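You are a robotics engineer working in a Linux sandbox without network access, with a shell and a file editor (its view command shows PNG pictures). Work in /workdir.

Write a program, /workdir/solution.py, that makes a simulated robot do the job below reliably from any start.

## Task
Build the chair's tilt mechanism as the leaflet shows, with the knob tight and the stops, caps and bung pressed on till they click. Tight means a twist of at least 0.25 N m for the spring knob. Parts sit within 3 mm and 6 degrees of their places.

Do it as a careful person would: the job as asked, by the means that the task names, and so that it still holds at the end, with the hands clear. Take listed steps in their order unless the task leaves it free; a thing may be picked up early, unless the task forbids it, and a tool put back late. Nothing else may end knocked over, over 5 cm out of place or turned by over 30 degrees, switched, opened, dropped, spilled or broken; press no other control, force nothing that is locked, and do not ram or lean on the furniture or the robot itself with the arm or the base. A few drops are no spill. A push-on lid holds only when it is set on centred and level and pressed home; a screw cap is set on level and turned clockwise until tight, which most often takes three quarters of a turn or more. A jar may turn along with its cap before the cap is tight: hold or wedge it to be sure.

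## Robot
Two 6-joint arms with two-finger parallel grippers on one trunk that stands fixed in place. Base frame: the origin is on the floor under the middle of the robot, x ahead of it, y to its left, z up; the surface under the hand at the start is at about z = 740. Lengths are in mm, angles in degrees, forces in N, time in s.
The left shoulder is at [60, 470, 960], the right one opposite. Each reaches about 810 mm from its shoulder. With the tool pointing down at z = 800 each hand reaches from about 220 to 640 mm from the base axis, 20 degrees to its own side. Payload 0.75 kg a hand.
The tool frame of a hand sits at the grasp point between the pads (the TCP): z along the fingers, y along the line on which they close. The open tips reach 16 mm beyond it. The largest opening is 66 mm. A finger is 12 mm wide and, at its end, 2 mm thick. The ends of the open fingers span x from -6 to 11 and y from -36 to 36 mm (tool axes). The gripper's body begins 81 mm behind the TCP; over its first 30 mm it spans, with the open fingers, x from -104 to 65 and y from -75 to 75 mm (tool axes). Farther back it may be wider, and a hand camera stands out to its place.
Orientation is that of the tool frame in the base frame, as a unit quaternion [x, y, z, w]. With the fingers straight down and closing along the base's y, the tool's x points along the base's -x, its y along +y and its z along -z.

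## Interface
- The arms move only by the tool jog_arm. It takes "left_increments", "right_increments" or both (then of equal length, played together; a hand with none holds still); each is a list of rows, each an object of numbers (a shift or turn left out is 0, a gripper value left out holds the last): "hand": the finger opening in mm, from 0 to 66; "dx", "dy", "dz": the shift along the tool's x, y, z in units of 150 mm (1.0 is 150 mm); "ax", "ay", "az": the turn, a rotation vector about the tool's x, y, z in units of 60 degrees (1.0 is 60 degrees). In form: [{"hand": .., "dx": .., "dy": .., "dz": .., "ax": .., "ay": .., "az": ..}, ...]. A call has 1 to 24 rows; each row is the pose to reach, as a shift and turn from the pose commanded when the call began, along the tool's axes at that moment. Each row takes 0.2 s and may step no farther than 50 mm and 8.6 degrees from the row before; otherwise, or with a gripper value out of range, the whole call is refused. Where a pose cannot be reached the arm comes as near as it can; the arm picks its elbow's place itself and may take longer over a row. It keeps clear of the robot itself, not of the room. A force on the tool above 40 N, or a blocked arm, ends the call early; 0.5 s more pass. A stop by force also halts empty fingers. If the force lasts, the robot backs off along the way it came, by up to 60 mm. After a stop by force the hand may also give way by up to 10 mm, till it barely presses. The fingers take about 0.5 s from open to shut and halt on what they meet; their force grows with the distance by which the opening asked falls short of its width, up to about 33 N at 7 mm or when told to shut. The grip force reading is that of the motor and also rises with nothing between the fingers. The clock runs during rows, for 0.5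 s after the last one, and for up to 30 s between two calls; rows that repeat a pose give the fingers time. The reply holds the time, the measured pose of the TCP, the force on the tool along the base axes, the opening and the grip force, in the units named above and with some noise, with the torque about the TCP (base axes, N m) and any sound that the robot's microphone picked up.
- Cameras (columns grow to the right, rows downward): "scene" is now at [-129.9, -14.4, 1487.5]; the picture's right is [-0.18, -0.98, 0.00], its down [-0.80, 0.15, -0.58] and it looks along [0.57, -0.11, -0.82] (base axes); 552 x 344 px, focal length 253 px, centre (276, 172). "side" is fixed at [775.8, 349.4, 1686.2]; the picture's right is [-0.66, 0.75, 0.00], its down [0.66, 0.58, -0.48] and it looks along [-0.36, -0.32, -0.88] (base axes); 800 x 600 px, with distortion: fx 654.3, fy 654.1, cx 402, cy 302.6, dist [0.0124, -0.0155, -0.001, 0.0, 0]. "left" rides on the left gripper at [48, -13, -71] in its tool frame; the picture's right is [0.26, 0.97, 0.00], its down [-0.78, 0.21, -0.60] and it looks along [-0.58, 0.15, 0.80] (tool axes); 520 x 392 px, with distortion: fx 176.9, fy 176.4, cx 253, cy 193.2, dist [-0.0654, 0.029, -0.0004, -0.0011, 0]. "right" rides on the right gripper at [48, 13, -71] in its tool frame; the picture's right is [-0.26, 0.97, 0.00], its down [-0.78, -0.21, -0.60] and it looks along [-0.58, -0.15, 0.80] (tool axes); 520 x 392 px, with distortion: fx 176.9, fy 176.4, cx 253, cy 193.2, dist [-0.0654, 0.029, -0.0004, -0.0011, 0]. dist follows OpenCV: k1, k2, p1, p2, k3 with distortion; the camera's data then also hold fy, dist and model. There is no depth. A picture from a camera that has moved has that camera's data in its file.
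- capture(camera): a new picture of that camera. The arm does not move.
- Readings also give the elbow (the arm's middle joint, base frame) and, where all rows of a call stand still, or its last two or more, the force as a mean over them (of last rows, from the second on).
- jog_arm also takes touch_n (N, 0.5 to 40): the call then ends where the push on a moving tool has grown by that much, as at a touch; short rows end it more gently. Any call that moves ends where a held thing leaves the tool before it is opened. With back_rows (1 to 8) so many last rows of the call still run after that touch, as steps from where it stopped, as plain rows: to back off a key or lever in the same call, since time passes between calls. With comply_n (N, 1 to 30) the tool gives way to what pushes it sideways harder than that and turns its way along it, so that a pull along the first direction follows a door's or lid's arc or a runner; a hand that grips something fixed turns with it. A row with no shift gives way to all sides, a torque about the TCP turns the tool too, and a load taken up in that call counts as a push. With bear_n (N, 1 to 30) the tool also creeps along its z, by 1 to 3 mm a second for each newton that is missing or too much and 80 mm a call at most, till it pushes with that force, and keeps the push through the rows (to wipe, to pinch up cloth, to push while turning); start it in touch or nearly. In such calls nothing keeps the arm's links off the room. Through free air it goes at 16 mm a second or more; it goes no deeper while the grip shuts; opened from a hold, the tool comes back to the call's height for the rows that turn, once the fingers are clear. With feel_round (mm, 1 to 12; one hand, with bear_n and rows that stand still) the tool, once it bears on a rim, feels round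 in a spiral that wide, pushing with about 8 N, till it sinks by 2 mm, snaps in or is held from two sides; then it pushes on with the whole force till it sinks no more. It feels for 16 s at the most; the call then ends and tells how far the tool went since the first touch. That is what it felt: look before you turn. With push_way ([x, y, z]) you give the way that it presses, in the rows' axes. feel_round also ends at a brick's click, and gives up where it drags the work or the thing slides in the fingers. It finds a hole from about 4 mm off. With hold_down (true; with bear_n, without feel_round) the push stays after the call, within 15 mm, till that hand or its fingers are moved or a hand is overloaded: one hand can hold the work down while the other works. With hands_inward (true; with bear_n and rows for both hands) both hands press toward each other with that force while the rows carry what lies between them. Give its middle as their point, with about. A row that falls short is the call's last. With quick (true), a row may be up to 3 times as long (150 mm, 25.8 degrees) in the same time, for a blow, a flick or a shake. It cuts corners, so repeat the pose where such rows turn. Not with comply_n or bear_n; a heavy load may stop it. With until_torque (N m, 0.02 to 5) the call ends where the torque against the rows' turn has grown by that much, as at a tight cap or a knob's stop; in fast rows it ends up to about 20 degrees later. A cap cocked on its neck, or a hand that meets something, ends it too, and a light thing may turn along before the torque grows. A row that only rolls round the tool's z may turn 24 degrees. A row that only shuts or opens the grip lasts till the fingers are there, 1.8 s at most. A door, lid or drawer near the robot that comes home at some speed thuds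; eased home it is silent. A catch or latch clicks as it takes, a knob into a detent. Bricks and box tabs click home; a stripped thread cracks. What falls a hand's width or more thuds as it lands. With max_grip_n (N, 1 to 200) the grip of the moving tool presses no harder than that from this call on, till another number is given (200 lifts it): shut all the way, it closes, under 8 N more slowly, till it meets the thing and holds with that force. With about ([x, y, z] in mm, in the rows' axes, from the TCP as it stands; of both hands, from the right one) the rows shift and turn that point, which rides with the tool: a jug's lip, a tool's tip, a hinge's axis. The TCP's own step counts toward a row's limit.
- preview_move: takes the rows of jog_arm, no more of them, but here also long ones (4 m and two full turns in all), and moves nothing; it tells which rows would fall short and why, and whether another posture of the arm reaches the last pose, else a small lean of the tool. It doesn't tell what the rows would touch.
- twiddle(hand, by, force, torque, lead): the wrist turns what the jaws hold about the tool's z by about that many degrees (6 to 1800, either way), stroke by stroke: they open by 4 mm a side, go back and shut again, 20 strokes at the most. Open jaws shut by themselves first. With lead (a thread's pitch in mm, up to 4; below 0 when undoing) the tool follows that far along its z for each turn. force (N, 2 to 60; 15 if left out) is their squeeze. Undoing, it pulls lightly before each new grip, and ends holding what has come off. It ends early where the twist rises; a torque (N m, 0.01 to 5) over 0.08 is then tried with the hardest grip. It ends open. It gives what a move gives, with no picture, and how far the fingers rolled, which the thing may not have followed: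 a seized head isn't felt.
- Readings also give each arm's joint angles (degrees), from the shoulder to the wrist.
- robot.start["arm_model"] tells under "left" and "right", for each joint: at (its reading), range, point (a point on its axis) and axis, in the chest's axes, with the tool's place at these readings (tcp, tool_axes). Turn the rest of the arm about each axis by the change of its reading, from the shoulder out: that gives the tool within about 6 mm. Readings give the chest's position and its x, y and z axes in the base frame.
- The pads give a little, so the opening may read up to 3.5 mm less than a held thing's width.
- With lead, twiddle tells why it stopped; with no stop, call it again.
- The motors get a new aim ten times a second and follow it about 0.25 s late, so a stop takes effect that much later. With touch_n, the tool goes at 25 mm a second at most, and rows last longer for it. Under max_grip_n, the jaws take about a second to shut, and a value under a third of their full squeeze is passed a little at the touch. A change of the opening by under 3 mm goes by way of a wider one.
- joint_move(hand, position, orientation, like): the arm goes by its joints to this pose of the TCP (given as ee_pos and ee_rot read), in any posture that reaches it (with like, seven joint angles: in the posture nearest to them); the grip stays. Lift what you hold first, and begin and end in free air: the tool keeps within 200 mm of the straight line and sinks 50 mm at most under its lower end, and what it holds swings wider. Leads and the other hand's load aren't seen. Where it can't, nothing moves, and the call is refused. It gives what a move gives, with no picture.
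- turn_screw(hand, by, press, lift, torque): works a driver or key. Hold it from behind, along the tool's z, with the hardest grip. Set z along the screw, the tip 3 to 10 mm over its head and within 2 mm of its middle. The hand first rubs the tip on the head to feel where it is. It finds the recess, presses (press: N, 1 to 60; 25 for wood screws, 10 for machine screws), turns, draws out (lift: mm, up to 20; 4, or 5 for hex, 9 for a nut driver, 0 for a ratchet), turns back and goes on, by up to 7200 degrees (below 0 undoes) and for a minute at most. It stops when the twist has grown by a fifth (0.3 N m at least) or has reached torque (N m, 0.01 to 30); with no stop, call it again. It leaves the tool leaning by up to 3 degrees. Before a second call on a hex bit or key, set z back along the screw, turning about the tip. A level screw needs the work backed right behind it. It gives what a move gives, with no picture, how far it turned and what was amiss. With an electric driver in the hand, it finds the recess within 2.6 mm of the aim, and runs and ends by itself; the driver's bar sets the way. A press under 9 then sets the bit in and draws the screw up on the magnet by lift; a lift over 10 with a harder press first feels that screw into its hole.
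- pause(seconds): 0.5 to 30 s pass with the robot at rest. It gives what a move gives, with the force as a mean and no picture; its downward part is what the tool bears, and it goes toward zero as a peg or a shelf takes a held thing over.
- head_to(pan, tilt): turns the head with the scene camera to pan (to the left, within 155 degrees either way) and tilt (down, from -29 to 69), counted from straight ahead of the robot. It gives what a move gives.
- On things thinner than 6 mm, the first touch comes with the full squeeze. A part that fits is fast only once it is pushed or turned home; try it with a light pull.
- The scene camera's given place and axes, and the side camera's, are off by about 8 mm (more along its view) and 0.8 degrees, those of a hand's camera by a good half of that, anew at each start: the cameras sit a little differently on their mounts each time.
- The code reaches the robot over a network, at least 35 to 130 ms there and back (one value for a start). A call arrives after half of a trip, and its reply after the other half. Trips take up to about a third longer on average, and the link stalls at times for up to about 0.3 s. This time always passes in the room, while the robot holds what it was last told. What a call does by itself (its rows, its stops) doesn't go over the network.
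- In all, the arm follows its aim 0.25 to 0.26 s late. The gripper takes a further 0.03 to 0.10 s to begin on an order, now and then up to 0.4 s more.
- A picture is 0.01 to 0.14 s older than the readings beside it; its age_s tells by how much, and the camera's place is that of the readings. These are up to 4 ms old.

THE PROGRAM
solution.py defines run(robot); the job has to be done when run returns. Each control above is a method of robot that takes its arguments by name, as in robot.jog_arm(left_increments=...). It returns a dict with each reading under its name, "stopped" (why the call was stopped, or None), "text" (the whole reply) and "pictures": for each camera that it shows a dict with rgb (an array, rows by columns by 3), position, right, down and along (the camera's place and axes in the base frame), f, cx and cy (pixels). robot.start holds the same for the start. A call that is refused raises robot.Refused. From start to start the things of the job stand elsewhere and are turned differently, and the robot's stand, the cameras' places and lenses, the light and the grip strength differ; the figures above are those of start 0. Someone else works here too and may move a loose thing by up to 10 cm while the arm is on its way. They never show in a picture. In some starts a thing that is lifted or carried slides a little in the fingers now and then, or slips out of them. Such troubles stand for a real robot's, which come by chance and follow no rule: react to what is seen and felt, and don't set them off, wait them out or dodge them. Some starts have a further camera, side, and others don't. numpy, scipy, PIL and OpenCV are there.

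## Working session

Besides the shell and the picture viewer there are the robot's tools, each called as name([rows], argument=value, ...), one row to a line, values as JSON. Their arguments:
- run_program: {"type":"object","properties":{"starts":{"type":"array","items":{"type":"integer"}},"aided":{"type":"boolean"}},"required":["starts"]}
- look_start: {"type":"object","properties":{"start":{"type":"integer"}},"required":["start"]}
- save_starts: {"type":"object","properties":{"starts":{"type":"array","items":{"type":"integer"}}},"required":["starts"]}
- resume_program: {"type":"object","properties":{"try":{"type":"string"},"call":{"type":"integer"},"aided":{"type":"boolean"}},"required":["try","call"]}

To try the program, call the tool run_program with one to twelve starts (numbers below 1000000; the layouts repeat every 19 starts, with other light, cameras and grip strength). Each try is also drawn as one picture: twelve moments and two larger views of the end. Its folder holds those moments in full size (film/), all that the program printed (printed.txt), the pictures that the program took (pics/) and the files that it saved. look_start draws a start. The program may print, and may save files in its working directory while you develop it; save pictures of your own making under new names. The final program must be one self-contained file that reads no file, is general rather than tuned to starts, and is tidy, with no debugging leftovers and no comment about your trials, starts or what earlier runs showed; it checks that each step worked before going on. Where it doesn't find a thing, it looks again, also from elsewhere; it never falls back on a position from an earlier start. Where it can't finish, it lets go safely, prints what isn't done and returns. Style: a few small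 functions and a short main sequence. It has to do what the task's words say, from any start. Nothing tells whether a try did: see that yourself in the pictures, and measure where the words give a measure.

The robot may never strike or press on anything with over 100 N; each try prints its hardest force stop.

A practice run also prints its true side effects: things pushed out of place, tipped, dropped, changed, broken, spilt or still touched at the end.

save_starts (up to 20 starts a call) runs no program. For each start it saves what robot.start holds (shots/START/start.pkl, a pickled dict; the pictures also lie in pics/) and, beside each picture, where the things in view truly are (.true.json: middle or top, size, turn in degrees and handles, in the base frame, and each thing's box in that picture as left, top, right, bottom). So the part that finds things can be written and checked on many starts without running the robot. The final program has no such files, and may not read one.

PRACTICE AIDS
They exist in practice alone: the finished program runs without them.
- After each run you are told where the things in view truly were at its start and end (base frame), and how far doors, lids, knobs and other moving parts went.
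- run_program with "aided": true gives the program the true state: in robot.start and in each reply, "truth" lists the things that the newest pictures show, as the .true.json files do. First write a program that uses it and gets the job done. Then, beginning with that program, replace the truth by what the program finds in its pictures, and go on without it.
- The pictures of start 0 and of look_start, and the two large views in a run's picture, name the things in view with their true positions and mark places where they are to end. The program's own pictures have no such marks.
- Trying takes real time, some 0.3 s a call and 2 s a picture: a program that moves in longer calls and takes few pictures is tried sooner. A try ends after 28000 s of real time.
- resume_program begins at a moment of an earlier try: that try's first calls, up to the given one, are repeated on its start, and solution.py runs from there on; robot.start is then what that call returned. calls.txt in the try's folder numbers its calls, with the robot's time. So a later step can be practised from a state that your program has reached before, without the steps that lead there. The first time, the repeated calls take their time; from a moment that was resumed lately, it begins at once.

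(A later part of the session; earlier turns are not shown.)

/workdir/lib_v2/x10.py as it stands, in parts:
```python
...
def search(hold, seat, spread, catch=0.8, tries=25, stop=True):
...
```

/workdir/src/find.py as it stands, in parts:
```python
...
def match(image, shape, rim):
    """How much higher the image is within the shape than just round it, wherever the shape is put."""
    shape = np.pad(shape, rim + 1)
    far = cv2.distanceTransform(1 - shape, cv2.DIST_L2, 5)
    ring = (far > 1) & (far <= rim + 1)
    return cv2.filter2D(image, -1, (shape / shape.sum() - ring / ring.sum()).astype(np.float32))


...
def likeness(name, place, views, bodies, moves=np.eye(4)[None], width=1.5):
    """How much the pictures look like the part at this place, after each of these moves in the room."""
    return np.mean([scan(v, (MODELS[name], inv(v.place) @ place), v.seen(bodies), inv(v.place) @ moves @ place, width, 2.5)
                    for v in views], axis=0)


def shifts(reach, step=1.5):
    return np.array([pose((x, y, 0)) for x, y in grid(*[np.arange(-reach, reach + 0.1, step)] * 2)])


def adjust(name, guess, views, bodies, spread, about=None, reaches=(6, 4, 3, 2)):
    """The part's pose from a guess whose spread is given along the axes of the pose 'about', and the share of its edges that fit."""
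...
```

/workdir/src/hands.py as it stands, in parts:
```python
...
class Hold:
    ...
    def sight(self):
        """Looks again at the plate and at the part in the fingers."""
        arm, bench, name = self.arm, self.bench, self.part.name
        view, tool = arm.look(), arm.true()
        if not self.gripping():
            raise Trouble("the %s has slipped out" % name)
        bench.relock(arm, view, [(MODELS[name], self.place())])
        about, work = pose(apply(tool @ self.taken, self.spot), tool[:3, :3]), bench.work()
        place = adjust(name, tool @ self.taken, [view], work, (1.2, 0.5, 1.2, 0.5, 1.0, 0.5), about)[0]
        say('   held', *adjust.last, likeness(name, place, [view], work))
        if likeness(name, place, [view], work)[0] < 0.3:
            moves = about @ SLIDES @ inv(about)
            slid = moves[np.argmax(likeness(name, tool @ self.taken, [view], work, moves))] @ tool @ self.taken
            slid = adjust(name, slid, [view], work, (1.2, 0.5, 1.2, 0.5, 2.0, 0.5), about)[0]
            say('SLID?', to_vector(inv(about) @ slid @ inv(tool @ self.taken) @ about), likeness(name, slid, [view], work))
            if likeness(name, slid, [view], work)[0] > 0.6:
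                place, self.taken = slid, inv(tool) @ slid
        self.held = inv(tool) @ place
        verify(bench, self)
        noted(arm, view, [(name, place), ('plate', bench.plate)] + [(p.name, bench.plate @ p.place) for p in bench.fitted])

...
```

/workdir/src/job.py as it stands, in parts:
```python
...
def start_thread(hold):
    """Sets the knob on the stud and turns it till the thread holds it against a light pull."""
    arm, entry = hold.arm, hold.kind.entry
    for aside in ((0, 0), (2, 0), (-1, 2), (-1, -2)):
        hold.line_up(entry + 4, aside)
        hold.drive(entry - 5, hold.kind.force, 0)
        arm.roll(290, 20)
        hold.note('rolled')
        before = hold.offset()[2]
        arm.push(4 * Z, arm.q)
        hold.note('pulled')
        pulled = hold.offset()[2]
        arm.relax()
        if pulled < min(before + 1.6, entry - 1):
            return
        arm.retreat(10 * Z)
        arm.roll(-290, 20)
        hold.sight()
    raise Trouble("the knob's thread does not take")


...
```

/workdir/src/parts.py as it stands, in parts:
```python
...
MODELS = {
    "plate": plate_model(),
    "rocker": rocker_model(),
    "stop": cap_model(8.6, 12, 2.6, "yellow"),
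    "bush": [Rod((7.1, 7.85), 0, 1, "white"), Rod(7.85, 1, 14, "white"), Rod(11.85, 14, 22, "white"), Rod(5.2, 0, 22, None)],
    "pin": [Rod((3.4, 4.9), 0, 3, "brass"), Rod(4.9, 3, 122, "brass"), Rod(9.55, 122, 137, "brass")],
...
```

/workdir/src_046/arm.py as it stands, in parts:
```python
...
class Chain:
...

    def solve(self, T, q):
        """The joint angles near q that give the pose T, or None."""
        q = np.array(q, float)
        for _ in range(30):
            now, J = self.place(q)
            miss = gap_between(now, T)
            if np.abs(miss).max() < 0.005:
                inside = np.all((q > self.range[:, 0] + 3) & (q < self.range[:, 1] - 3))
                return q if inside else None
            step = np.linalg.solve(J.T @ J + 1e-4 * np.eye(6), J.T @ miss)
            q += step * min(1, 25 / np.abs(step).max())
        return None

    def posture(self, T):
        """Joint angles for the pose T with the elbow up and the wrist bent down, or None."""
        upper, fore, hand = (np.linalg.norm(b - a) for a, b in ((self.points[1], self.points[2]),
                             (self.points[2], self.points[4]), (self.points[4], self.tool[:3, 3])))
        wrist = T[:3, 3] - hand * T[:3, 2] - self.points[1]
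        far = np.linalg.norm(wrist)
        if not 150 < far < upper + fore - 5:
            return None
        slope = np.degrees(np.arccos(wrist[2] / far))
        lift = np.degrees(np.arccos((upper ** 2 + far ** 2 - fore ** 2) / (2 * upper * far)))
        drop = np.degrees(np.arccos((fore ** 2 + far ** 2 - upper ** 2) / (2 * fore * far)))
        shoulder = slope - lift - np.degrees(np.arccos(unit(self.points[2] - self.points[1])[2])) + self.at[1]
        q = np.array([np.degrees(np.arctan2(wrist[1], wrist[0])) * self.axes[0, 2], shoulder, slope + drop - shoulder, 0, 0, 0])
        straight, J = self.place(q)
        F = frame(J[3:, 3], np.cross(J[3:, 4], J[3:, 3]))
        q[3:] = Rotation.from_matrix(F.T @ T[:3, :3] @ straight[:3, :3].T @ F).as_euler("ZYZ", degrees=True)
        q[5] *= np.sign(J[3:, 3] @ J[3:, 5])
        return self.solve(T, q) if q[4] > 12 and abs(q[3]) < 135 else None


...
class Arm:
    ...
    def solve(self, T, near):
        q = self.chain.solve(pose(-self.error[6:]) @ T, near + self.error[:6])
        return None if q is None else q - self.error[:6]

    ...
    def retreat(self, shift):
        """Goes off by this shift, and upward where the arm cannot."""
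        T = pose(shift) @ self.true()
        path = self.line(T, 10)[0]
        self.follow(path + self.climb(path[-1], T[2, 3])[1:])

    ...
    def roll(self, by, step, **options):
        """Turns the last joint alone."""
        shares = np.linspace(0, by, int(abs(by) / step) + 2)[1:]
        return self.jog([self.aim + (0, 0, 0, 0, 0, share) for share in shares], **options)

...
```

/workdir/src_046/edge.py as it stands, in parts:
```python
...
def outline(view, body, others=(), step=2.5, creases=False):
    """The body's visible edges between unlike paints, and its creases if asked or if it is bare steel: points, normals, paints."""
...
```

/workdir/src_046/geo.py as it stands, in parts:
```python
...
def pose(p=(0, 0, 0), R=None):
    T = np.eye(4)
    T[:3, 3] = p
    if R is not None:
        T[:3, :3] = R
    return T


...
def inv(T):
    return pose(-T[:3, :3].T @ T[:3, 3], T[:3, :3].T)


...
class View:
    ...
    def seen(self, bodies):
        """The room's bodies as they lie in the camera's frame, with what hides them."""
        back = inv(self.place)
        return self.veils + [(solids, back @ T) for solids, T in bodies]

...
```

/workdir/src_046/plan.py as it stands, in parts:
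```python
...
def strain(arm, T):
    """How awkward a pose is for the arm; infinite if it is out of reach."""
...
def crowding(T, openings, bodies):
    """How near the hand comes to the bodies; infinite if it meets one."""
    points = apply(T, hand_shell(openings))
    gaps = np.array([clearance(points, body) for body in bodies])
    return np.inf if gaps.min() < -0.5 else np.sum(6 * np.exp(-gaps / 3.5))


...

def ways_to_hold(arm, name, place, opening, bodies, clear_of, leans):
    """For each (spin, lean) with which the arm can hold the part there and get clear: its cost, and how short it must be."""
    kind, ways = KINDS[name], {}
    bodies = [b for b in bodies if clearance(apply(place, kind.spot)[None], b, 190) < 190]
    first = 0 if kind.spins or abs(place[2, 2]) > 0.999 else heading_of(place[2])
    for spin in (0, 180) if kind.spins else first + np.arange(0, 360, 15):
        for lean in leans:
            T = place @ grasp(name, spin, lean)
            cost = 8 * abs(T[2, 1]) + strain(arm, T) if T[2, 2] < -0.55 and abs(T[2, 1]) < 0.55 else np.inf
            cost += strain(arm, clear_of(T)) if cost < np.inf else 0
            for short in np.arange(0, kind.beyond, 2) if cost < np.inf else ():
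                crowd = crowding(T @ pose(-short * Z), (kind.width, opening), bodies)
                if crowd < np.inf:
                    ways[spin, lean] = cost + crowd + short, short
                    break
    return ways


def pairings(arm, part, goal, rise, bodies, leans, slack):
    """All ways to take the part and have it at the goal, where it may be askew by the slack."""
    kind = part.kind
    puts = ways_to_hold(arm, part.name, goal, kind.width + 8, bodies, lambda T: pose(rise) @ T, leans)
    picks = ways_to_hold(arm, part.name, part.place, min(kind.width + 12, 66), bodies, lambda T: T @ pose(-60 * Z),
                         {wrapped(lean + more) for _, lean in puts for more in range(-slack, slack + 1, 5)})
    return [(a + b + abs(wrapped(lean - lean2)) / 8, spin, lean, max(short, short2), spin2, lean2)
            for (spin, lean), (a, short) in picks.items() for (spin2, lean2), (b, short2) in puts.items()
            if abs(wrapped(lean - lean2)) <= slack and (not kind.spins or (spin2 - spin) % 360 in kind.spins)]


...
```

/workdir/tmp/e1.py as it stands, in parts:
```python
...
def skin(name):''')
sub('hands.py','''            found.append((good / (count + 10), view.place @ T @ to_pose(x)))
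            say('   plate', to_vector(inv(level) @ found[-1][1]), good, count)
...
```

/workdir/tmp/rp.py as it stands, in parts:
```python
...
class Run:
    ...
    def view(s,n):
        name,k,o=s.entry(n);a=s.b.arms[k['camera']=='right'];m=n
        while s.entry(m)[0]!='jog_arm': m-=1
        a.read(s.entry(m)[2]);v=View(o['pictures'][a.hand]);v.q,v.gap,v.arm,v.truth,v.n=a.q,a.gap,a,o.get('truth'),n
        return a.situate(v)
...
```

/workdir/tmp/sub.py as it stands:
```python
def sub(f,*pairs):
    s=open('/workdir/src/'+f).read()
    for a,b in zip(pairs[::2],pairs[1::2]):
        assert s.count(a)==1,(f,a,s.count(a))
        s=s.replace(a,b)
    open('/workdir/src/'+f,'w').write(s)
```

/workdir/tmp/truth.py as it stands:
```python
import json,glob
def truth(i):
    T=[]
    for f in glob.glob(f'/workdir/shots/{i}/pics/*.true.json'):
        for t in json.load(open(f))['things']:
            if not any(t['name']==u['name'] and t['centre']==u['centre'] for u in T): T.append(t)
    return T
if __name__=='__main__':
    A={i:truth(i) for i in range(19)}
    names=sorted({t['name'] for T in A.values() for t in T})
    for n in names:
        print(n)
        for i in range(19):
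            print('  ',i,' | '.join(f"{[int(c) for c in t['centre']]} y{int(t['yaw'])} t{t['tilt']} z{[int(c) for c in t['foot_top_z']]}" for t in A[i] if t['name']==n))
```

```bash
cd /workdir; cat src/geo.py; cat tmp/mock.py; cat tmp/stats.py
```

```text
import cv2
from functools import lru_cache
import numpy as np
from scipy.spatial import ConvexHull
from scipy.spatial.transform import Rotation

X, Y, Z = np.eye(3)


def unit(v):
    v = np.asarray(v, float)
    return v / np.maximum(np.linalg.norm(v, axis=-1, keepdims=True), 1e-12)


def pose(p=(0, 0, 0), R=None):
    T = np.eye(4)
    T[:3, 3] = p
    if R is not None:
        T[:3, :3] = R
    return T


def turn(axis, degrees):
    return Rotation.from_rotvec(unit(axis) * np.radians(degrees)).as_matrix()


def inv(T):
    return pose(-T[:3, :3].T @ T[:3, 3], T[:3, :3].T)


def apply(T, points):
    return np.asarray(points, float) @ T[:3, :3].T + T[:3, 3]


def to_pose(v):
    """Pose from a shift in mm and a rotation vector in degrees."""
    return pose(v[:3], Rotation.from_rotvec(v[3:6], degrees=True).as_matrix())


def to_vector(T):
    return np.r_[T[:3, 3], Rotation.from_matrix(T[:3, :3]).as_rotvec(degrees=True)]


def flat(x, y, yaw, z=0):
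    return pose((x, y, z), turn(Z, yaw))


def heading_of(v):
    return np.degrees(np.arctan2(v[1], v[0]))


def wrapped(degrees):
    return (degrees + 180) % 360 - 180


def frame(z, x=None):
    """Axes with the given z, and x as near as possible to the given one."""
    z = unit(z)
    if x is None:
        x = X if abs(z[0]) < 0.8 else Y
    y = unit(np.cross(z, x))
    return np.column_stack([np.cross(y, z), y, z])


def dots(a, b, step):
    """Points and tangents along a straight edge."""
    n = max(2, int(round(np.linalg.norm(b - a) / step)))
    return np.c_[a + np.outer((np.arange(n) + 0.5) / n, b - a), np.tile(unit(b - a), (n, 1))]


def ball(points):
    """Centre and radius of a ball round the points."""
    return np.r_[points.mean(0), np.linalg.norm(points - points.mean(0), axis=1).max() + 0.1]


class Block:
    """A convex body with flat faces. Without paint it is a hole."""

    def __init__(self, corners, paint):
        self.place, self.paint, self.corners = np.eye(4), paint, np.array(corners, float)
        self.ball = ball(self.corners)
        self.planes = np.unique(ConvexHull(self.corners).equations.round(7) + 0.0, axis=0)
        on = np.abs(self.corners @ self.planes[:, :3].T + self.planes[:, 3]) < 1e-4
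        self.sides = [(self.corners[i], self.corners[j])
                      for i in range(len(on)) for j in range(i) if (on[i] & on[j]).sum() > 1]

    def span(self, eye, rays):
        """Where each ray enters and leaves, and the numbers of the faces there."""
        slope = self.planes[:, :3] @ rays.T
        t = -(self.planes[:, :3] @ eye + self.planes[:, 3])[:, None] / np.where(slope == 0, 1e-9, slope)
        near, far = np.where(slope < 0, t, -np.inf), np.where(slope >= 0, t, np.inf)
        return near.max(0), far.min(0), near.argmax(0), far.argmin(0)

    def edges(self, eye, step):
        return np.vstack([dots(a, b, step) for a, b in self.sides])

    def distance(self, points):
        return (self.planes[:, :3] @ points.T + self.planes[:, 3:]).max(0)


class Rod:
    """A cylinder or a blunt cone along an axis. Without paint it is a hole."""

    def __init__(self, radius, start, end, paint, at=(0, 0, 0), axis=Z):
        self.place = pose(np.add(at, axis * start), frame(axis * np.sign(end - start)))
        self.paint, self.radii, self.length = paint, np.broadcast_to(radius, 2), abs(end - start)
        self.taper = (self.radii[1] - self.radii[0]) / self.length
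        self.corners = np.array([(r * np.cos(a), r * np.sin(a), z) for r, z in zip(self.radii, (0, self.length))
                                 for a in np.arange(8) * np.pi / 4])
        self.ball = ball(apply(self.place, self.corners))

    def span(self, eye, rays):
        dz = np.where(rays[:, 2] == 0, 1e-9, rays[:, 2])
        ends = -eye[2] / dz, (self.length - eye[2]) / dz
        first, last = np.minimum(*ends), np.maximum(*ends)
        r, dr = self.radii[0] + self.taper * eye[2], self.taper * dz
        A, B = rays[:, 0] ** 2 + rays[:, 1] ** 2 - dr * dr + 1e-12, rays[:, :2] @ eye[:2] - r * dr
        root = np.sqrt(np.maximum(B * B - A * (eye[:2] @ eye[:2] - r * r), 0))
        a, b = (-B - root) / A, (-B + root) / A
        a, b = np.where((A < 0) & (dr < 0), -np.inf, a), np.where((A < 0) & (dr > 0), np.inf, b)
        return np.maximum(a, first), np.minimum(b, last), 1 * (a > first), 1 * (b < last)

    def edges(self, eye, step):
        out = []
        for r, z in zip(self.radii, (0, self.length)):
            a = np.linspace(0, 2 * np.pi, max(12, int(round(6.3 * r / step))), endpoint=False)
            out.append(np.c_[r * np.cos(a), r * np.sin(a), 0 * a + z, -np.sin(a), np.cos(a), 0 * a])
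        wide = np.arccos(np.clip((self.radii[0] + self.taper * eye[2]) / max(np.hypot(*eye[:2]), 1e-6), -1, 1))
        for a in np.arctan2(eye[1], eye[0]) + np.array([-wide, wide]):
            side = np.array([np.cos(a), np.sin(a), 0])
            out.append(dots(side * self.radii[0], side * self.radii[1] + Z * self.length, step))
        return np.vstack(out)

    def distance(self, points):
        z = points[:, 2]
        return np.maximum(np.hypot(points[:, 0], points[:, 1]) - self.radii.max(), np.maximum(-z, z - self.length))


def clearance(points, body, limit=25):
    """The least distance, up to a limit, of the points from a body, which is a list of solids with its pose."""
    solids, T = body
    points = apply(inv(T), points)
    near = [(s, ((points - s.ball[:3]) ** 2).sum(1) < (s.ball[3] + limit) ** 2) for s in solids if s.paint is not None]
    return min([limit] + [s.distance(apply(inv(s.place), points[some])).min() for s, some in near if some.any()])


def box(xs, ys, zs, paint):
    return Block([(x, y, z) for x in xs for y in ys for z in zs], paint)


def cast(bodies, rays):
    """Distance, paint and face that each ray from the origin meets first.

    A body is a list of solids with its pose; its holes go through that body alone.
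    """
    depth, paint, face = np.full(len(rays), np.inf), np.full(len(rays), "", "U8"), np.full(len(rays), -1)
    ahead, count = unit(rays.sum(0)), 0
    spread = np.arccos(min(1, (rays @ ahead).min(initial=1)))
    for solids, T in bodies:
        balls = np.array([s.ball for s in solids])
        centres = apply(T, balls[:, :3])
        far = np.linalg.norm(centres, axis=1)
        off = np.arccos(np.clip(centres @ ahead / far, -1, 1)) - np.arcsin(np.minimum(balls[:, 3] / far, 1))
        solids = [s for s, near in zip(solids, (off < spread) | (far < balls[:, 3])) if near]
        spans = []
        for s in solids:
            back = inv(T @ s.place)
            spans.append(s.span(back[:3, 3], rays @ back[:3, :3].T))
        holes = [span for s, span in zip(solids, spans) if s.paint is None]
        for s, (near, far, side, _) in zip(solids, spans):
            count += 1000
            if s.paint is None:
                continue
            for k, (a, b, _, wall) in enumerate(holes):
                inside = (a <= near + 1e-6) & (near < b)
                near, side = np.where(inside, b, near), np.where(inside, 20 * (k + 1) + wall, side)
            hit = (near < far - 1e-5) & (far > 0) & (near < depth)
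            depth[hit], paint[hit], face[hit] = near[hit], s.paint, count + side[hit]
    return depth, paint, face


class View:
    """One picture with its lens; points are in the camera's frame."""

    def __init__(self, picture):
        self.f = np.array([picture["f"], picture.get("fy", picture["f"])])
        self.centre = np.array([picture["cx"], picture["cy"]])
        self.dist = np.array(picture.get("dist", np.zeros(5)), float)
        axes = np.column_stack([picture[k] for k in ("right", "down", "along")])
        self.place = pose(picture["position"], Rotation.from_matrix(axes).as_matrix())
        self.rgb, self.white, self.maps, self.veils = picture["rgb"].astype(np.uint8), np.ones(3), {}, []

    def bend(self, x, y):
        k1, k2, p1, p2, k3 = self.dist.tolist()
        r = np.minimum(x * x + y * y, 6.0)
        g = 1 + r * (k1 + r * (k2 + r * k3))
        g += 2 * (p2 * x + p1 * y)
        return x * g + p2 * r, y * g + p1 * r

    def pixels(self, points):
        depth = np.maximum(points[..., 2], 1e-3)
        bent = self.bend(points[..., 0] / depth, points[..., 1] / depth)
        return np.stack([b * float(f) + float(c) for b, f, c in zip(bent, self.f, self.centre)], -1)

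    def rays(self, pixels):
        goal = np.ascontiguousarray(((pixels - self.centre) / self.f).T)
        q = goal.copy()
        for _ in range(12):
            q += 0.85 * (goal - self.bend(*q))
        return unit(np.stack([*q, np.ones(q.shape[1:])]).T)

    def seen(self, bodies):
        """The room's bodies as they lie in the camera's frame, with what hides them."""
        back = inv(self.place)
        return self.veils + [(solids, back @ T) for solids, T in bodies]

    def inside(self, pixels, margin=3):
        h, w = self.rgb.shape[:2]
        return np.all((pixels > margin) & (pixels < (w - 1 - margin, h - 1 - margin)), axis=-1)


"""dry run of the plans on true layouts, no pictures"""
import sys,pickle,time,os
sys.path.insert(0,'/workdir');sys.path.insert(0,'/workdir/tmp')
src=open('/workdir/solution.py').read()
g={'__name__':'sol'};exec(compile(src,'solution.py','exec'),g);globals().update({k:v for k,v in g.items() if not k.startswith('__')})
from truth import truth
VERB=os.environ.get('V')
def say(*a):
    if VERB or a[0] in('TROUBLE',) or (isinstance(a[0],str) and a[0].split()[0:1] in(['plans'],['drag'],['spin'],['laying'],['edge'],['brace'],['HIT']) ): LOG.append(' '.join(str(x) for x in a))
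np.set_printoptions(legacy='1.25',precision=0)
g['say']=say;g['verify']=g['noted']=g['checkpoint']=lambda *a:None;g['extra']=lambda r:[]
class R:
    n=0;Refused=KeyError
def jog(self,aims,grip=None,**o):
    R.n+=1;last=self.aim
    for a in aims:
        d=gap_between(self.chain.place(last)[0],self.chain.place(a)[0]);last=a
        assert np.linalg.norm(d[:3])<50 and (np.linalg.norm(d[3:])<8.6 or np.linalg.norm(d[:3])<1),d
        assert np.all(np.abs(a)[5]<178),a
        self.q=np.clip(self.q,a-SAG-PLAY,a-SAG+PLAY)
        pts=apply(self.true(),hand_shell(self.gap if grip is None or grip==0 else grip));other=B.other(self)
        near=[p for p in B.loose if p.place is not None and np.linalg.norm(p.middle()-self.true()[:3,3])<70]
        held=self.busy.part if isinstance(self.busy,Hold) else None
        bodies=[('table',GROUND),('hand',(hand_model(other.gap),other.true())),('plate',B.work()[0])]+[('tray',b) for b in B.table.bodies]+[(p.name,(MODELS[p.name],p.place)) for p in B.loose if p not in near and p is not held and p.place is not None]
        for n,b in bodies:
            c=clearance(pts,b)
            fn=[f.name for f in __import__('traceback').extract_stack() if f.filename=='solution.py'] if c<-2 else 0
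            if c<-2 and not {'push','let_go'}&set(fn) and not(n=='plate' and ('spin' in fn or 'drag' in fn or 'steady' in fn)): 
                s='HIT %s %s %s'%(self.hand,n,fn[1:4])
                if s not in LOG: LOG.append(s)
    assert len(aims)<=24
    self.aim=np.array(aims[-1])
    if grip is not None:
        self.gap=grip
        if grip==0 and hasattr(R,'closing'): self.gap=R.closing
    self.reply={'text':'',self.hand+'_ft_torque':[0,0,0]}
    return 'until_torque' not in o
Arm.jog=jog
oc=Hold.close
def close(s,place): R.closing=s.kind.width;oc(s,place)
Hold.close=close
class V: place=np.eye(4)
Arm.look=lambda s:V();Bench.relock=lambda *a:None
g['likeness']=lambda n,p,v,b,m=np.eye(4)[None],w=1:1-np.linalg.norm(m[:,:3,3],axis=1)/100
def adj(n,p,*a,**k): return p,1
g['judge']=lambda n,p,*a,**k:(1,p);Hold.sits=lambda s:True;adj.last=();g['adjust']=adj
def ident(name,spot,*a):
    p=min((p for p in B.loose if p.name==name),key=lambda p:np.linalg.norm(p.middle()[:2]-spot))
    P=p.place;t=np.degrees(np.arccos(np.clip(P[2,2],-1,1)))
    if getattr(p,'laid',0):
        tilt=min(p.kind.tilts,key=lambda a:abs(a-t));c=p.middle();z=TRAY if any(tr.outside(c)<0 for tr in B.table.trays) else TABLE
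        P=pose((*c[:2],z))@resting(name,tilt,heading_of(-P[:3,2]) if tilt%180 else heading_of(P[:,0]))
    return 1,P
g['identify']=ident;g['bore_seen']=lambda *a:1
od=Hold.set_down
def sd(s,p): od(s,p);s.part.laid=1
Hold.set_down=sd
g['start_thread']=lambda h:(h.line_up(18,(0,0)),h.drive(9,4,0),h.arm.roll(290,20))
def tight(h):
    h.arm.grip(64);h.arm.roll(-150-h.arm.q[5],22);h.arm.roll(295,12.4);h.let_go();return True
g['tighten']=tight;g['make_click']=lambda h:True
def one(i,seed=0):
    global B,LOG
    LOG=[];t0=time.time();R.n=0;rng=np.random.default_rng(seed+i)
    R.start=pickle.load(open(f'/workdir/shots/{i}/start.pkl','rb'));T=truth(i);B=Bench(R)
    t=thing(T,'cheek plate');B.plate=flat(*t['centre'][:2],t['yaw'],TABLE)
    ro,pin,se=thing(T,'socket rocker'),thing(T,'pivot pin'),thing(T,'spring seat')
    B.table=Table.__new__(Table);B.table.trays=[]
    for side,c,yaw,off in((1,ro['centre'],ro['yaw'],(-122,0,0)),(-1,pin['centre'],se['yaw']+90,(117,3,0))):
        tr=Tray.__new__(Tray);tr.side,tr.half=side,np.divide(TRAYS[side],2);tr.place=flat(*c[:2],yaw,TABLE)@pose(off)
        tr.solids=[box(tr.half[0]*np.array((-1,1)),tr.half[1]*np.array((-1,1)),(0,12),'wood')];B.table.trays.append(tr);B.stands+=[([Rod(r,12,19,'wood',(x,y,0))],tr.place) for x,y,r in TRAY_PEGS[side]]
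    B.table.bodies=[(t.solids,t.place) for t in B.table.trays]+[(LEAFLET,flat(max(t.place[0,3]+t.half[0] for t in B.table.trays),np.mean([t.place[1,3] for t in B.table.trays]),0,TABLE))];B.table.edge=min(t.place[0,3]-t.half[0] for t in B.table.trays)-30
    B.loose=from_truth(T)
    for a in B.arms: a.wall=680+a.side*np.mean([t.place[1,3] for t in B.table.trays])
    for p in B.loose:
        if p.name in HOMES: p.sure=True;B.stands.append(stand_under(p.name,p.place))
        else:
            t=thing(T,[k for k,v in NAMES.items() if v==p.name][0],p.middle())
            Rm=turn(Z,rng.uniform(0,360))@turn(Y,-t['tilt']);p.place=pose(t['centre']-Rm@middle(p.name),Rm)
    B.site=choose_site(B);say('edge',round(B.table.edge),'site',B.site[:2,3])
    for a in B.arms: a.park(66)
    fails=0
    while len(B.fitted)<15 and fails<2:
        k=len(B.fitted)
        try: fit_part(B);secure(B);fails=0
        except Trouble as e:
            import traceback;say('TROUBLE',k,e,[f.name for f in traceback.extract_tb(e.__traceback__)][2:]);fails+=1
    print('=====',i,'fitted',len(B.fitted),'calls',R.n,round(time.time()-t0),'s');print('\n'.join(LOG))
for i in sys.argv[1:]: one(int(i))
import sys,re,glob,numpy as np
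np.set_printoptions(precision=1,suppress=True,linewidth=200)
def vec(l): return np.array([float(x) for x in re.search(r'\[([^\]]*)\]',l).group(1).split()])
S={}
for f in sorted(sum([glob.glob(f'/workdir/runs/{r}_*/out.txt') for r in sys.argv[1:]],[])):
    k=None;rec=None
    for l in open(f):
        w=l.split()
        if not w: continue
        if w[0]=='=====':
            k=int(w[1]);rec=None
            if w[2]=='fit_part': rec=dict(run=f.split('/')[-2][9:],ih=[],L=0,u=0,seen=[],calls=int(w[3][1:]),arm='');S.setdefault(k,[]).append(rec)
        elif rec is None: continue
        elif w[0]=='take': rec['arm']=w[2][0]
        elif w[0]=='inhand': rec['ih'].append(vec(l))
        elif w[0]=='L': rec['L']+=1
        elif re.match(r'u\d+$',w[0]): rec['u']+=1
        elif w[0]=='seen': rec['seen'].append(vec(l))
        elif w[0]=='CHECKPOINT': rec['calls']=int(w[1])-rec['calls']
for k,L in sorted(S.items()):
    L=[r for r in L if len(r['ih'])>1]
    if not L: continue
    I=np.array([r['ih'][1] for r in L]);print(k,'inhand mean',I.mean(0),'sd',I.std(0),'tries',' '.join('%d%s'%(r['L']-1,r['arm']) for r in L),'| u',' '.join(str(r['u']) for r in L),'| seen',np.round(np.mean([r['seen'][-1] for r in L if r['seen']] or [0],0),1))
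```

```bash
cd /workdir/tmp; cat sub.py; python - <<'E'
from sub import sub
sub('job.py',
'''        if pulled < min(before + 1.6, entry - 1):
            return
        arm.retreat(10 * Z)
        arm.roll(-290, 20)
''','''        if pulled < min(before + 1.6, entry + 3):
            return
        arm.roll(-290, 20)
        arm.retreat(10 * Z)
''')
sub('find.py',
'''def shifts(reach''','''def in_view(name, place, view, bodies):
    """Whether enough of the part's outline shows in the picture to go by."""
    return len(outline(view, (MODELS[name], inv(view.place) @ place), view.seen(bodies))[0]) > 15


def shifts(reach''')
sub('hands.py',
'''        if likeness(name, place, [view], work)[0] < 0.3:''','''        if in_view(name, place, view, work) and likeness(name, place, [view], work)[0] < 0.3:''',
'''            if likeness(name, slid, [view], work)[0] > 0.6:''','''            if in_view(name, slid, view, work) and likeness(name, slid, [view], work)[0] > 0.6:''')
sub('arm.py',
'''    def solve(self, T, q):
        """The joint angles near q that give the pose T, or None."""''','''    def solve(self, T, q, margin=1.0):
        """The joint angles near q that give the pose T and keep a margin from their stops, or None."""''',
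'''(q > self.range[:, 0] + 3) & (q < self.range[:, 1] - 3))''','''(q > self.range[:, 0] + margin) & (q < self.range[:, 1] - margin))''',
'''        return self.solve(T, q) if q[4] > 12''','''        return self.solve(T, q, 3.5) if q[4] > 12''')
E
cd /workdir; grep -B3 -A6 "SLID" runs/046_*/out.txt | grep -E "SLID|take|inhand" | sed 's#runs/##; s#/out.txt##' | cut -c1-130 | head -70
```

```text
def sub(f,*pairs):
    s=open('/workdir/src/'+f).read()
    for a,b in zip(pairs[::2],pairs[1::2]):
        assert s.count(a)==1,(f,a,s.count(a))
        s=s.replace(a,b)
    open('/workdir/src/'+f,'w').write(s)
046_start102:SLID? [ -8.9  -0.1  -9.1   0.  -19.9  -0. ] [0.]
046_start102-   inhand [0.  0.4 0.4] 89 90
046_start102-   inhand [-0.7  0.1 -0.1] 88 89
046_start102:SLID? [ 0.3 -0.2  4.1  0.  20.2 -0. ] [0.3]
046_start102-   inhand [-1.  -1.1 -0. ] 89 89
046_start103:SLID? [ 1.9 -0.  -1.  -0.   6.9  0. ] [1.]
046_start103-   inhand [-1.1 -0.   1.5] 90 96
046_start103:SLID? [ -8.9   0.1  -9.1  -0.  -20.    0. ] [0.]
046_start103-   inhand [ 1.1 -1.1  0.2] 90 89
046_start103-   inhand [0.7 0.8 3.2] 88 89
046_start103:SLID? [ -9.1  -0.1  -8.9   0.  -20.1  -0. ] [0.7]
046_start103-   inhand [-11.1  -1.1   7.4] 89 69
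046_start103:SLID? [ -8.8   0.   -8.8  -0.  -19.9  -0. ] [0.]
046_start103-   inhand [-5.9  0.3  2. ] 89 90
046_start103:SLID? [ -8.8   0.2  -9.2  -0.  -19.9   0. ] [0.]
046_start103-   inhand [ 1.8 -1.6 -2.8] 88 89
046_start103-   inhand [ 4.  -0.2  3. ] 88 89
046_start103:SLID? [ -9.1  -0.1  -8.9   0.  -20.1  -0. ] [0.]
046_start103-   inhand [ 3.  -1.8  0.6] 89 89
046_start104:SLID? [ -9.  -0.  -9.   0. -20.  -0.] [0.]
046_start104-   inhand [-0.4  0.2  1.2] 89 90
046_start104-   inhand [-1.3 -0.2 -0.5] 89 89
046_start111:SLID? [ -9.4   0.4  -8.7   0.1 -19.6  -0.1] [0.4]
046_start111-   inhand [-0.1 -0.5  0.7] 89 90
046_start111-   inhand [-0.4 -0.7  0.2] 89 90
046_start111:SLID? [-0.4  0.   1.3 -0.  20.1  0. ] [0.2]
046_start111-   inhand [-0.5 -0.6  0.7] 89 89
046_start113:SLID? [ -9.  -0.  -9.   0. -20.  -0.] [0.]
046_start113-   inhand [-0.3  1.1  0.6] 90 90
046_start113-   inhand [ 0.2 -0.1  0.4] 89 90
046_start113:SLID? [ -8.8   0.2  -9.1  -0.  -19.9   0. ] [0.]
046_start113-   inhand [ 0.5 -1.3 -1.5] 90 89
046_start113-   inhand [ 1.9 -0.3  4.2] 88 89
046_start113:SLID? [ -9.    0.1  -9.   -0.  -20.    0. ] [0.]
046_start113-   inhand [ 1.9 -1.4  2.4] 89 89
046_start95:SLID? [-8.6  0.1  6.5  0.2 -0.6 -0.3] [0.4]
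046_start95-   inhand [100.5 -47.4   1. ] 87 90
```

```bash
cd /workdir; for f in runs/04[3-6]_*/out.txt; do awk -v f=$f '/^take/{t=$2" "$3} /   held/{h=$0} /^SLID/{s=$0; getline; if (s ~ /\[(0\.[6-9]|1\.)\]$/) print substr(f,6,12), t, "|", h, "|", s, "|", $0}' $f; done | sed 's/  */ /g' | cut -c1-220
```

```text
044_start57/ lever cap | held [ 0.8 -0.4 -0.1 0. 0.1 -0. ] [44 54] [0.3] | SLID? [ 5.7 0.2 -5.8 0. -0.1 0. ] [0.6] | inhand [-1.1 -0.3 3.7] 89 89
044_start58/ bush right | held [ 0. -0.2 -0.2 -0. 0. 0. ] [18 35] [0.2] | SLID? [ 1.6 0. -1. -0. 6.9 0. ] [0.9] | inhand [-1. -0.5 2.8] 90 97
044_start71/ bush right | held [ 0.6 -0.2 -0.1 -0. -0. 0. ] [19 37] [0.3] | SLID? [ 1.7 -0.1 0.3 -0. 7.1 0. ] [1.] | inhand [-1.4 0.7 1.5] 90 97
044_start73/ lever cap | held [ 1. -0.4 -0.2 0. 0.1 -0.1] [37 57] [0.2] | SLID? [ 4.6 0.1 -1.5 0. -8.1 0. ] [0.6] | inhand [-2.8 -0.7 3.7] 90 81
045_start83/ bush right | held [ 0.1 -0. -0. -0. 0.2 0. ] [26 46] [0.3] | SLID? [ 1.9 0. -0.9 -0. 7.2 0. ] [0.8] | inhand [-1.1 0.7 1.1] 90 96
045_start83/ lever cap | held [ 0.3 -0.4 -0. 0. 0.1 -0. ] [34 51] [0.3] | SLID? [ 3.6 -0. 0.1 -0. -11.9 0. ] [0.6] | inhand [ 0.3 -1.3 -0.5] 89 90
046_start103 bush right | held [ 0.4 -0.2 -0.2 -0. 0. 0. ] [19 37] [0.3] | SLID? [ 1.9 -0. -1. -0. 6.9 0. ] [1.] | inhand [-1.1 -0. 1.5] 90 96
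046_start103 lever left | held [-0.2 -0.4 0.3 -0. 0. 0. ] [5 9] [0.] | SLID? [ -9.1 -0.1 -8.9 0. -20.1 -0. ] [0.7] | inhand [-11.1 -1.1 7.4] 89 69
```

```bash
cd /workdir; python - <<'E'
import glob,re,numpy as np
def vec(s): return np.array([float(x) for x in s.split()])
for f in sorted(glob.glob('/workdir/runs/04[2-6]_*/out.txt')):
    k=0
    for l in open(f):
        if l.startswith('take '): name=' '.join(l.split()[1:3]);k=0;s=''
        if l.startswith('   held'): h=l.strip();k+=1;s=''
        if l.startswith('SLID'): s=l.strip()
        if l.startswith('   inhand') and k<=2:
            m=re.match(r'\s+inhand \[(.*?)\] (\S+) (\S+)',l);v=vec(m[1]);a,b=float(m[2]),float(m[3])
            hv=vec(re.search(r'\[(.*?)\]',h)[1])
            if np.abs(hv[:3]).max()>2.0 or abs(hv[4])>3 or (min(abs(a-b),abs(180-a-b))>5):
                print(f.split('/')[-2],name,k,re.sub(' +',' ',h+' | '+s+' | '+l.strip())[:170])
E
```

```text
044_start72 bung right 2 held [ 0.8 -0. -0.9 -0.1 -0.2 -0. ] [47 61] [0.9] | | inhand [ 0.3 0.7 -1.8] 6 0
044_start74 rocker left 1 held [-1.9 0. 2.9 0.2 0.4 -0.1] [357 432] [0.7] | | inhand [ 1.2 -2.1 2.1] 1 1
044_start74 rocker left 2 held [-1.9 -0. 2.6 0. 0.1 -0. ] [361 430] [0.7] | | inhand [ 1.3 -2.4 2. ] 1 1
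045_start82 bung right 2 held [0.6 0.2 2.1 0. 0.1 0. ] [55 56] [0.8] | | inhand [-1.3 1. 1.3] 1 1
045_start83 rocker left 1 held [-0.9 0.2 5.6 0. 0.7 -0.1] [454 652] [0.6] | | inhand [-0.5 0.2 1.1] 3 3
045_start83 rocker left 2 held [-0.9 0.1 5.4 0.1 0.8 -0.1] [458 652] [0.6] | | inhand [-1.1 0.6 1.6] 0 0
046_start103 bush left 1 held [ 2.2 0. 0. 0. -0.1 -0. ] [73 80] [0.8] | | inhand [ 0.1 -1.2 0.1] 89 89
046_start103 bush left 2 held [ 2.4 -0. -0.3 0. -0. -0.1] [78 82] [0.9] | | inhand [-0.2 -0.9 -0. ] 90 90
046_start112 spring right 2 held [-0.3 -0.2 -2.1 0.2 0.3 0. ] [ 75 104] [0.6] | | inhand [-0.1 0.4 -1. ] 1 1
046_start95 rocker left 1 held [-0.9 -0.5 5.4 -0. 0.4 0.1] [362 467] [0.7] | | inhand [ 0.6 -2. 0.8] 1 2
046_start95 rocker left 2 held [-1. -0.3 5.3 0.1 0.3 0.2] [383 482] [0.7] | | inhand [-0. -1.4 1.6] 1 0
046_start96 spring right 1 held [ 0.7 0.1 2.8 -0. -0.6 -0. ] [83 97] [0.9] | | inhand [ 0.3 -0.2 1.8] 2 1
046_start96 knob right 2 held [ 0.6 -0.1 -0.9 0. 0.2 0. ] [15 33] [0.4] | | inhand [0.6 0.6 5.4] 6 0
```

```bash
cd /workdir/tmp; python - <<'E'
from sub import sub
sub('hands.py',
'''        place = adjust(name, tool @ self.taken, [view], work, (1.2, 0.5, 1.2, 0.5, 1.0, 0.5), about)[0]''','''        place, share = adjust(name, tool @ self.taken, [view], work, (1.2, 0.5, 1.2, 0.5, 1.0, 0.5), about)''',
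'''        if in_view(name, place, view, work) and likeness(name, place, [view], work)[0] < 0.3:''','''        if share < 0.45 and in_view(name, place, view, work) and likeness(name, place, [view], work)[0] < 0.3:''')
E
cd /workdir; python build.py aid y2; cd tmp; (OMP_NUM_THREADS=1 timeout 550 python mock.py 8 0 9 3 11 > m1.txt 2>&1 &  OMP_NUM_THREADS=1 timeout 550 python mock.py 18 17 5 6 12 > m2.txt 2>&1; wait); grep -hE "=====|TROUBLE|HIT|Error|error" m1.txt m2.txt
```

```text
AttributeError: 'Table' object has no attribute 'middle'
AttributeError: 'Table' object has no attribute 'middle'
```

```bash
cd /workdir/tmp; sed -i 's/^    B.loose=from_truth(T)$/    B.loose=from_truth(T);B.table.middle=np.mean([t.place[1,3] for t in B.table.trays])/' mock.py; (OMP_NUM_THREADS=1 timeout 550 python mock.py 8 0 9 3 11 > m1.txt 2>&1 &  OMP_NUM_THREADS=1 timeout 550 python mock.py 18 17 5 6 12 > m2.txt 2>&1; wait); grep -hE "=====|TROUBLE|HIT|Error|error" m1.txt m2.txt
```

```text
===== 8 fitted 15 calls 515 48 s
===== 0 fitted 15 calls 489 36 s
===== 9 fitted 15 calls 522 45 s
===== 3 fitted 15 calls 450 31 s
===== 11 fitted 15 calls 473 36 s
===== 18 fitted 15 calls 514 43 s
===== 17 fitted 15 calls 539 55 s
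HIT right plate ['make_ready', 'lay_out', 'take']
===== 5 fitted 15 calls 424 26 s
===== 6 fitted 15 calls 449 27 s
===== 12 fitted 15 calls 462 39 s
```

```bash
cd /workdir/tmp; sed -i "s/s='HIT %s %s %s'%(self.hand,n,fn\[1:4\])/s='HIT %s %s %s %d'%(self.hand,n,fn[1:7],c)/" mock.py; V=1 OMP_NUM_THREADS=1 python mock.py 17 > m1.txt 2>&1; grep -B8 -A4 HIT m1.txt | cut -c1-200 | head -50
```

```text
   laying 0 left [368. 115. 740.] 22.0
plans stop [('right', 12.1), ('left', 5.9)]
   laying 0 left [ 518. -110.  740.] None
   laying 0 left [ 518. -170.  740.] None
   laying 0 right [ 458. -470.  740.] 12.0
plans stop [('right', 6.0), None]
take stop right 18.0 [427.  70. 749.] [  11.   -0.   12.   -0. -125.   -0.]
   look [0. 0. 0.] 1
HIT right plate ['make_ready', 'lay_out', 'take', 'approach', 'advance', 'move'] -4
   look [0. 0. 0.] 1
   second
   grasp [ 0. -0. -0.  0. -0. -0.] 17
inspect stop right (0, -5, 75) [ 458. -471.  745.] 1 (array([ 458., -471.,  740.,    0.,    0.,  -45.]), 1)
```

```bash
cd /workdir/tmp; grep CHECKPOINT ../runs/046_start99/out.txt | tail -1; python - <<'E'
from sub import sub
sub('plan.py',
'''def ways_to_hold(arm, name, place, opening, bodies, clear_of, leans):
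    """For each (spin, lean) with which the arm can hold the part there and get clear: its cost, and how short it must be."""''',
'''def ways_to_hold(arm, name, place, opening, bodies, access, leans):
    """For each (spin, lean) with which the arm can hold the part there: its cost with that of the access, and how short it must be."""''',
'''            cost += strain(arm, clear_of(T)) if cost < np.inf else 0
''','',
'''                    ways[spin, lean] = cost + crowd + short, short
                    break
    return ways
''','''                    ways[spin, lean] = cost + crowd + short + access(T, bodies), short
                    break
    return {way: found for way, found in ways.items() if found[0] < np.inf}
''',
'''    kind = part.kind
    puts = ways_to_hold(arm, part.name, goal, kind.width + 8, bodies, lambda T: pose(rise) @ T, leans)
    picks = ways_to_hold(arm, part.name, part.place, min(kind.width + 12, 66), bodies, lambda T: T @ pose(-60 * Z),
''','''    def coming(T, near):
        return strain(arm, T @ pose(-60 * Z)) + 10 * any(crowding(T @ pose(-back * Z), opening, near) == np.inf for back in (25, 50))

    kind, opening = part.kind, min(part.kind.width + 12, 66)
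    puts = ways_to_hold(arm, part.name, goal, kind.width + 8, bodies, lambda T, _: strain(arm, pose(rise) @ T), leans)
    picks = ways_to_hold(arm, part.name, part.place, opening, bodies, coming,
''')
E
cd ..; python build.py aid y2; cd tmp;  (OMP_NUM_THREADS=1 timeout 550 python mock.py 17 4 14 > m1.txt 2>&1 &  OMP_NUM_THREADS=1 timeout 550 python mock.py 18 8 1 > m2.txt 2>&1; wait); grep -hE "=====|TROUBLE|HIT|Error|error" m1.txt m2.txt
```

```text
CHECKPOINT 975  cpu 77 mb 307 09:27
===== 17 fitted 15 calls 539 60 s
===== 4 fitted 15 calls 486 41 s
===== 14 fitted 15 calls 459 30 s
===== 18 fitted 15 calls 514 49 s
===== 8 fitted 15 calls 515 52 s
===== 1 fitted 15 calls 469 32 s
```

```bash
cd /workdir; rm -rf src_047; cp -r src src_047; python build.py aid y2; python -m py_compile solution.py
```

```text
(no output)
```

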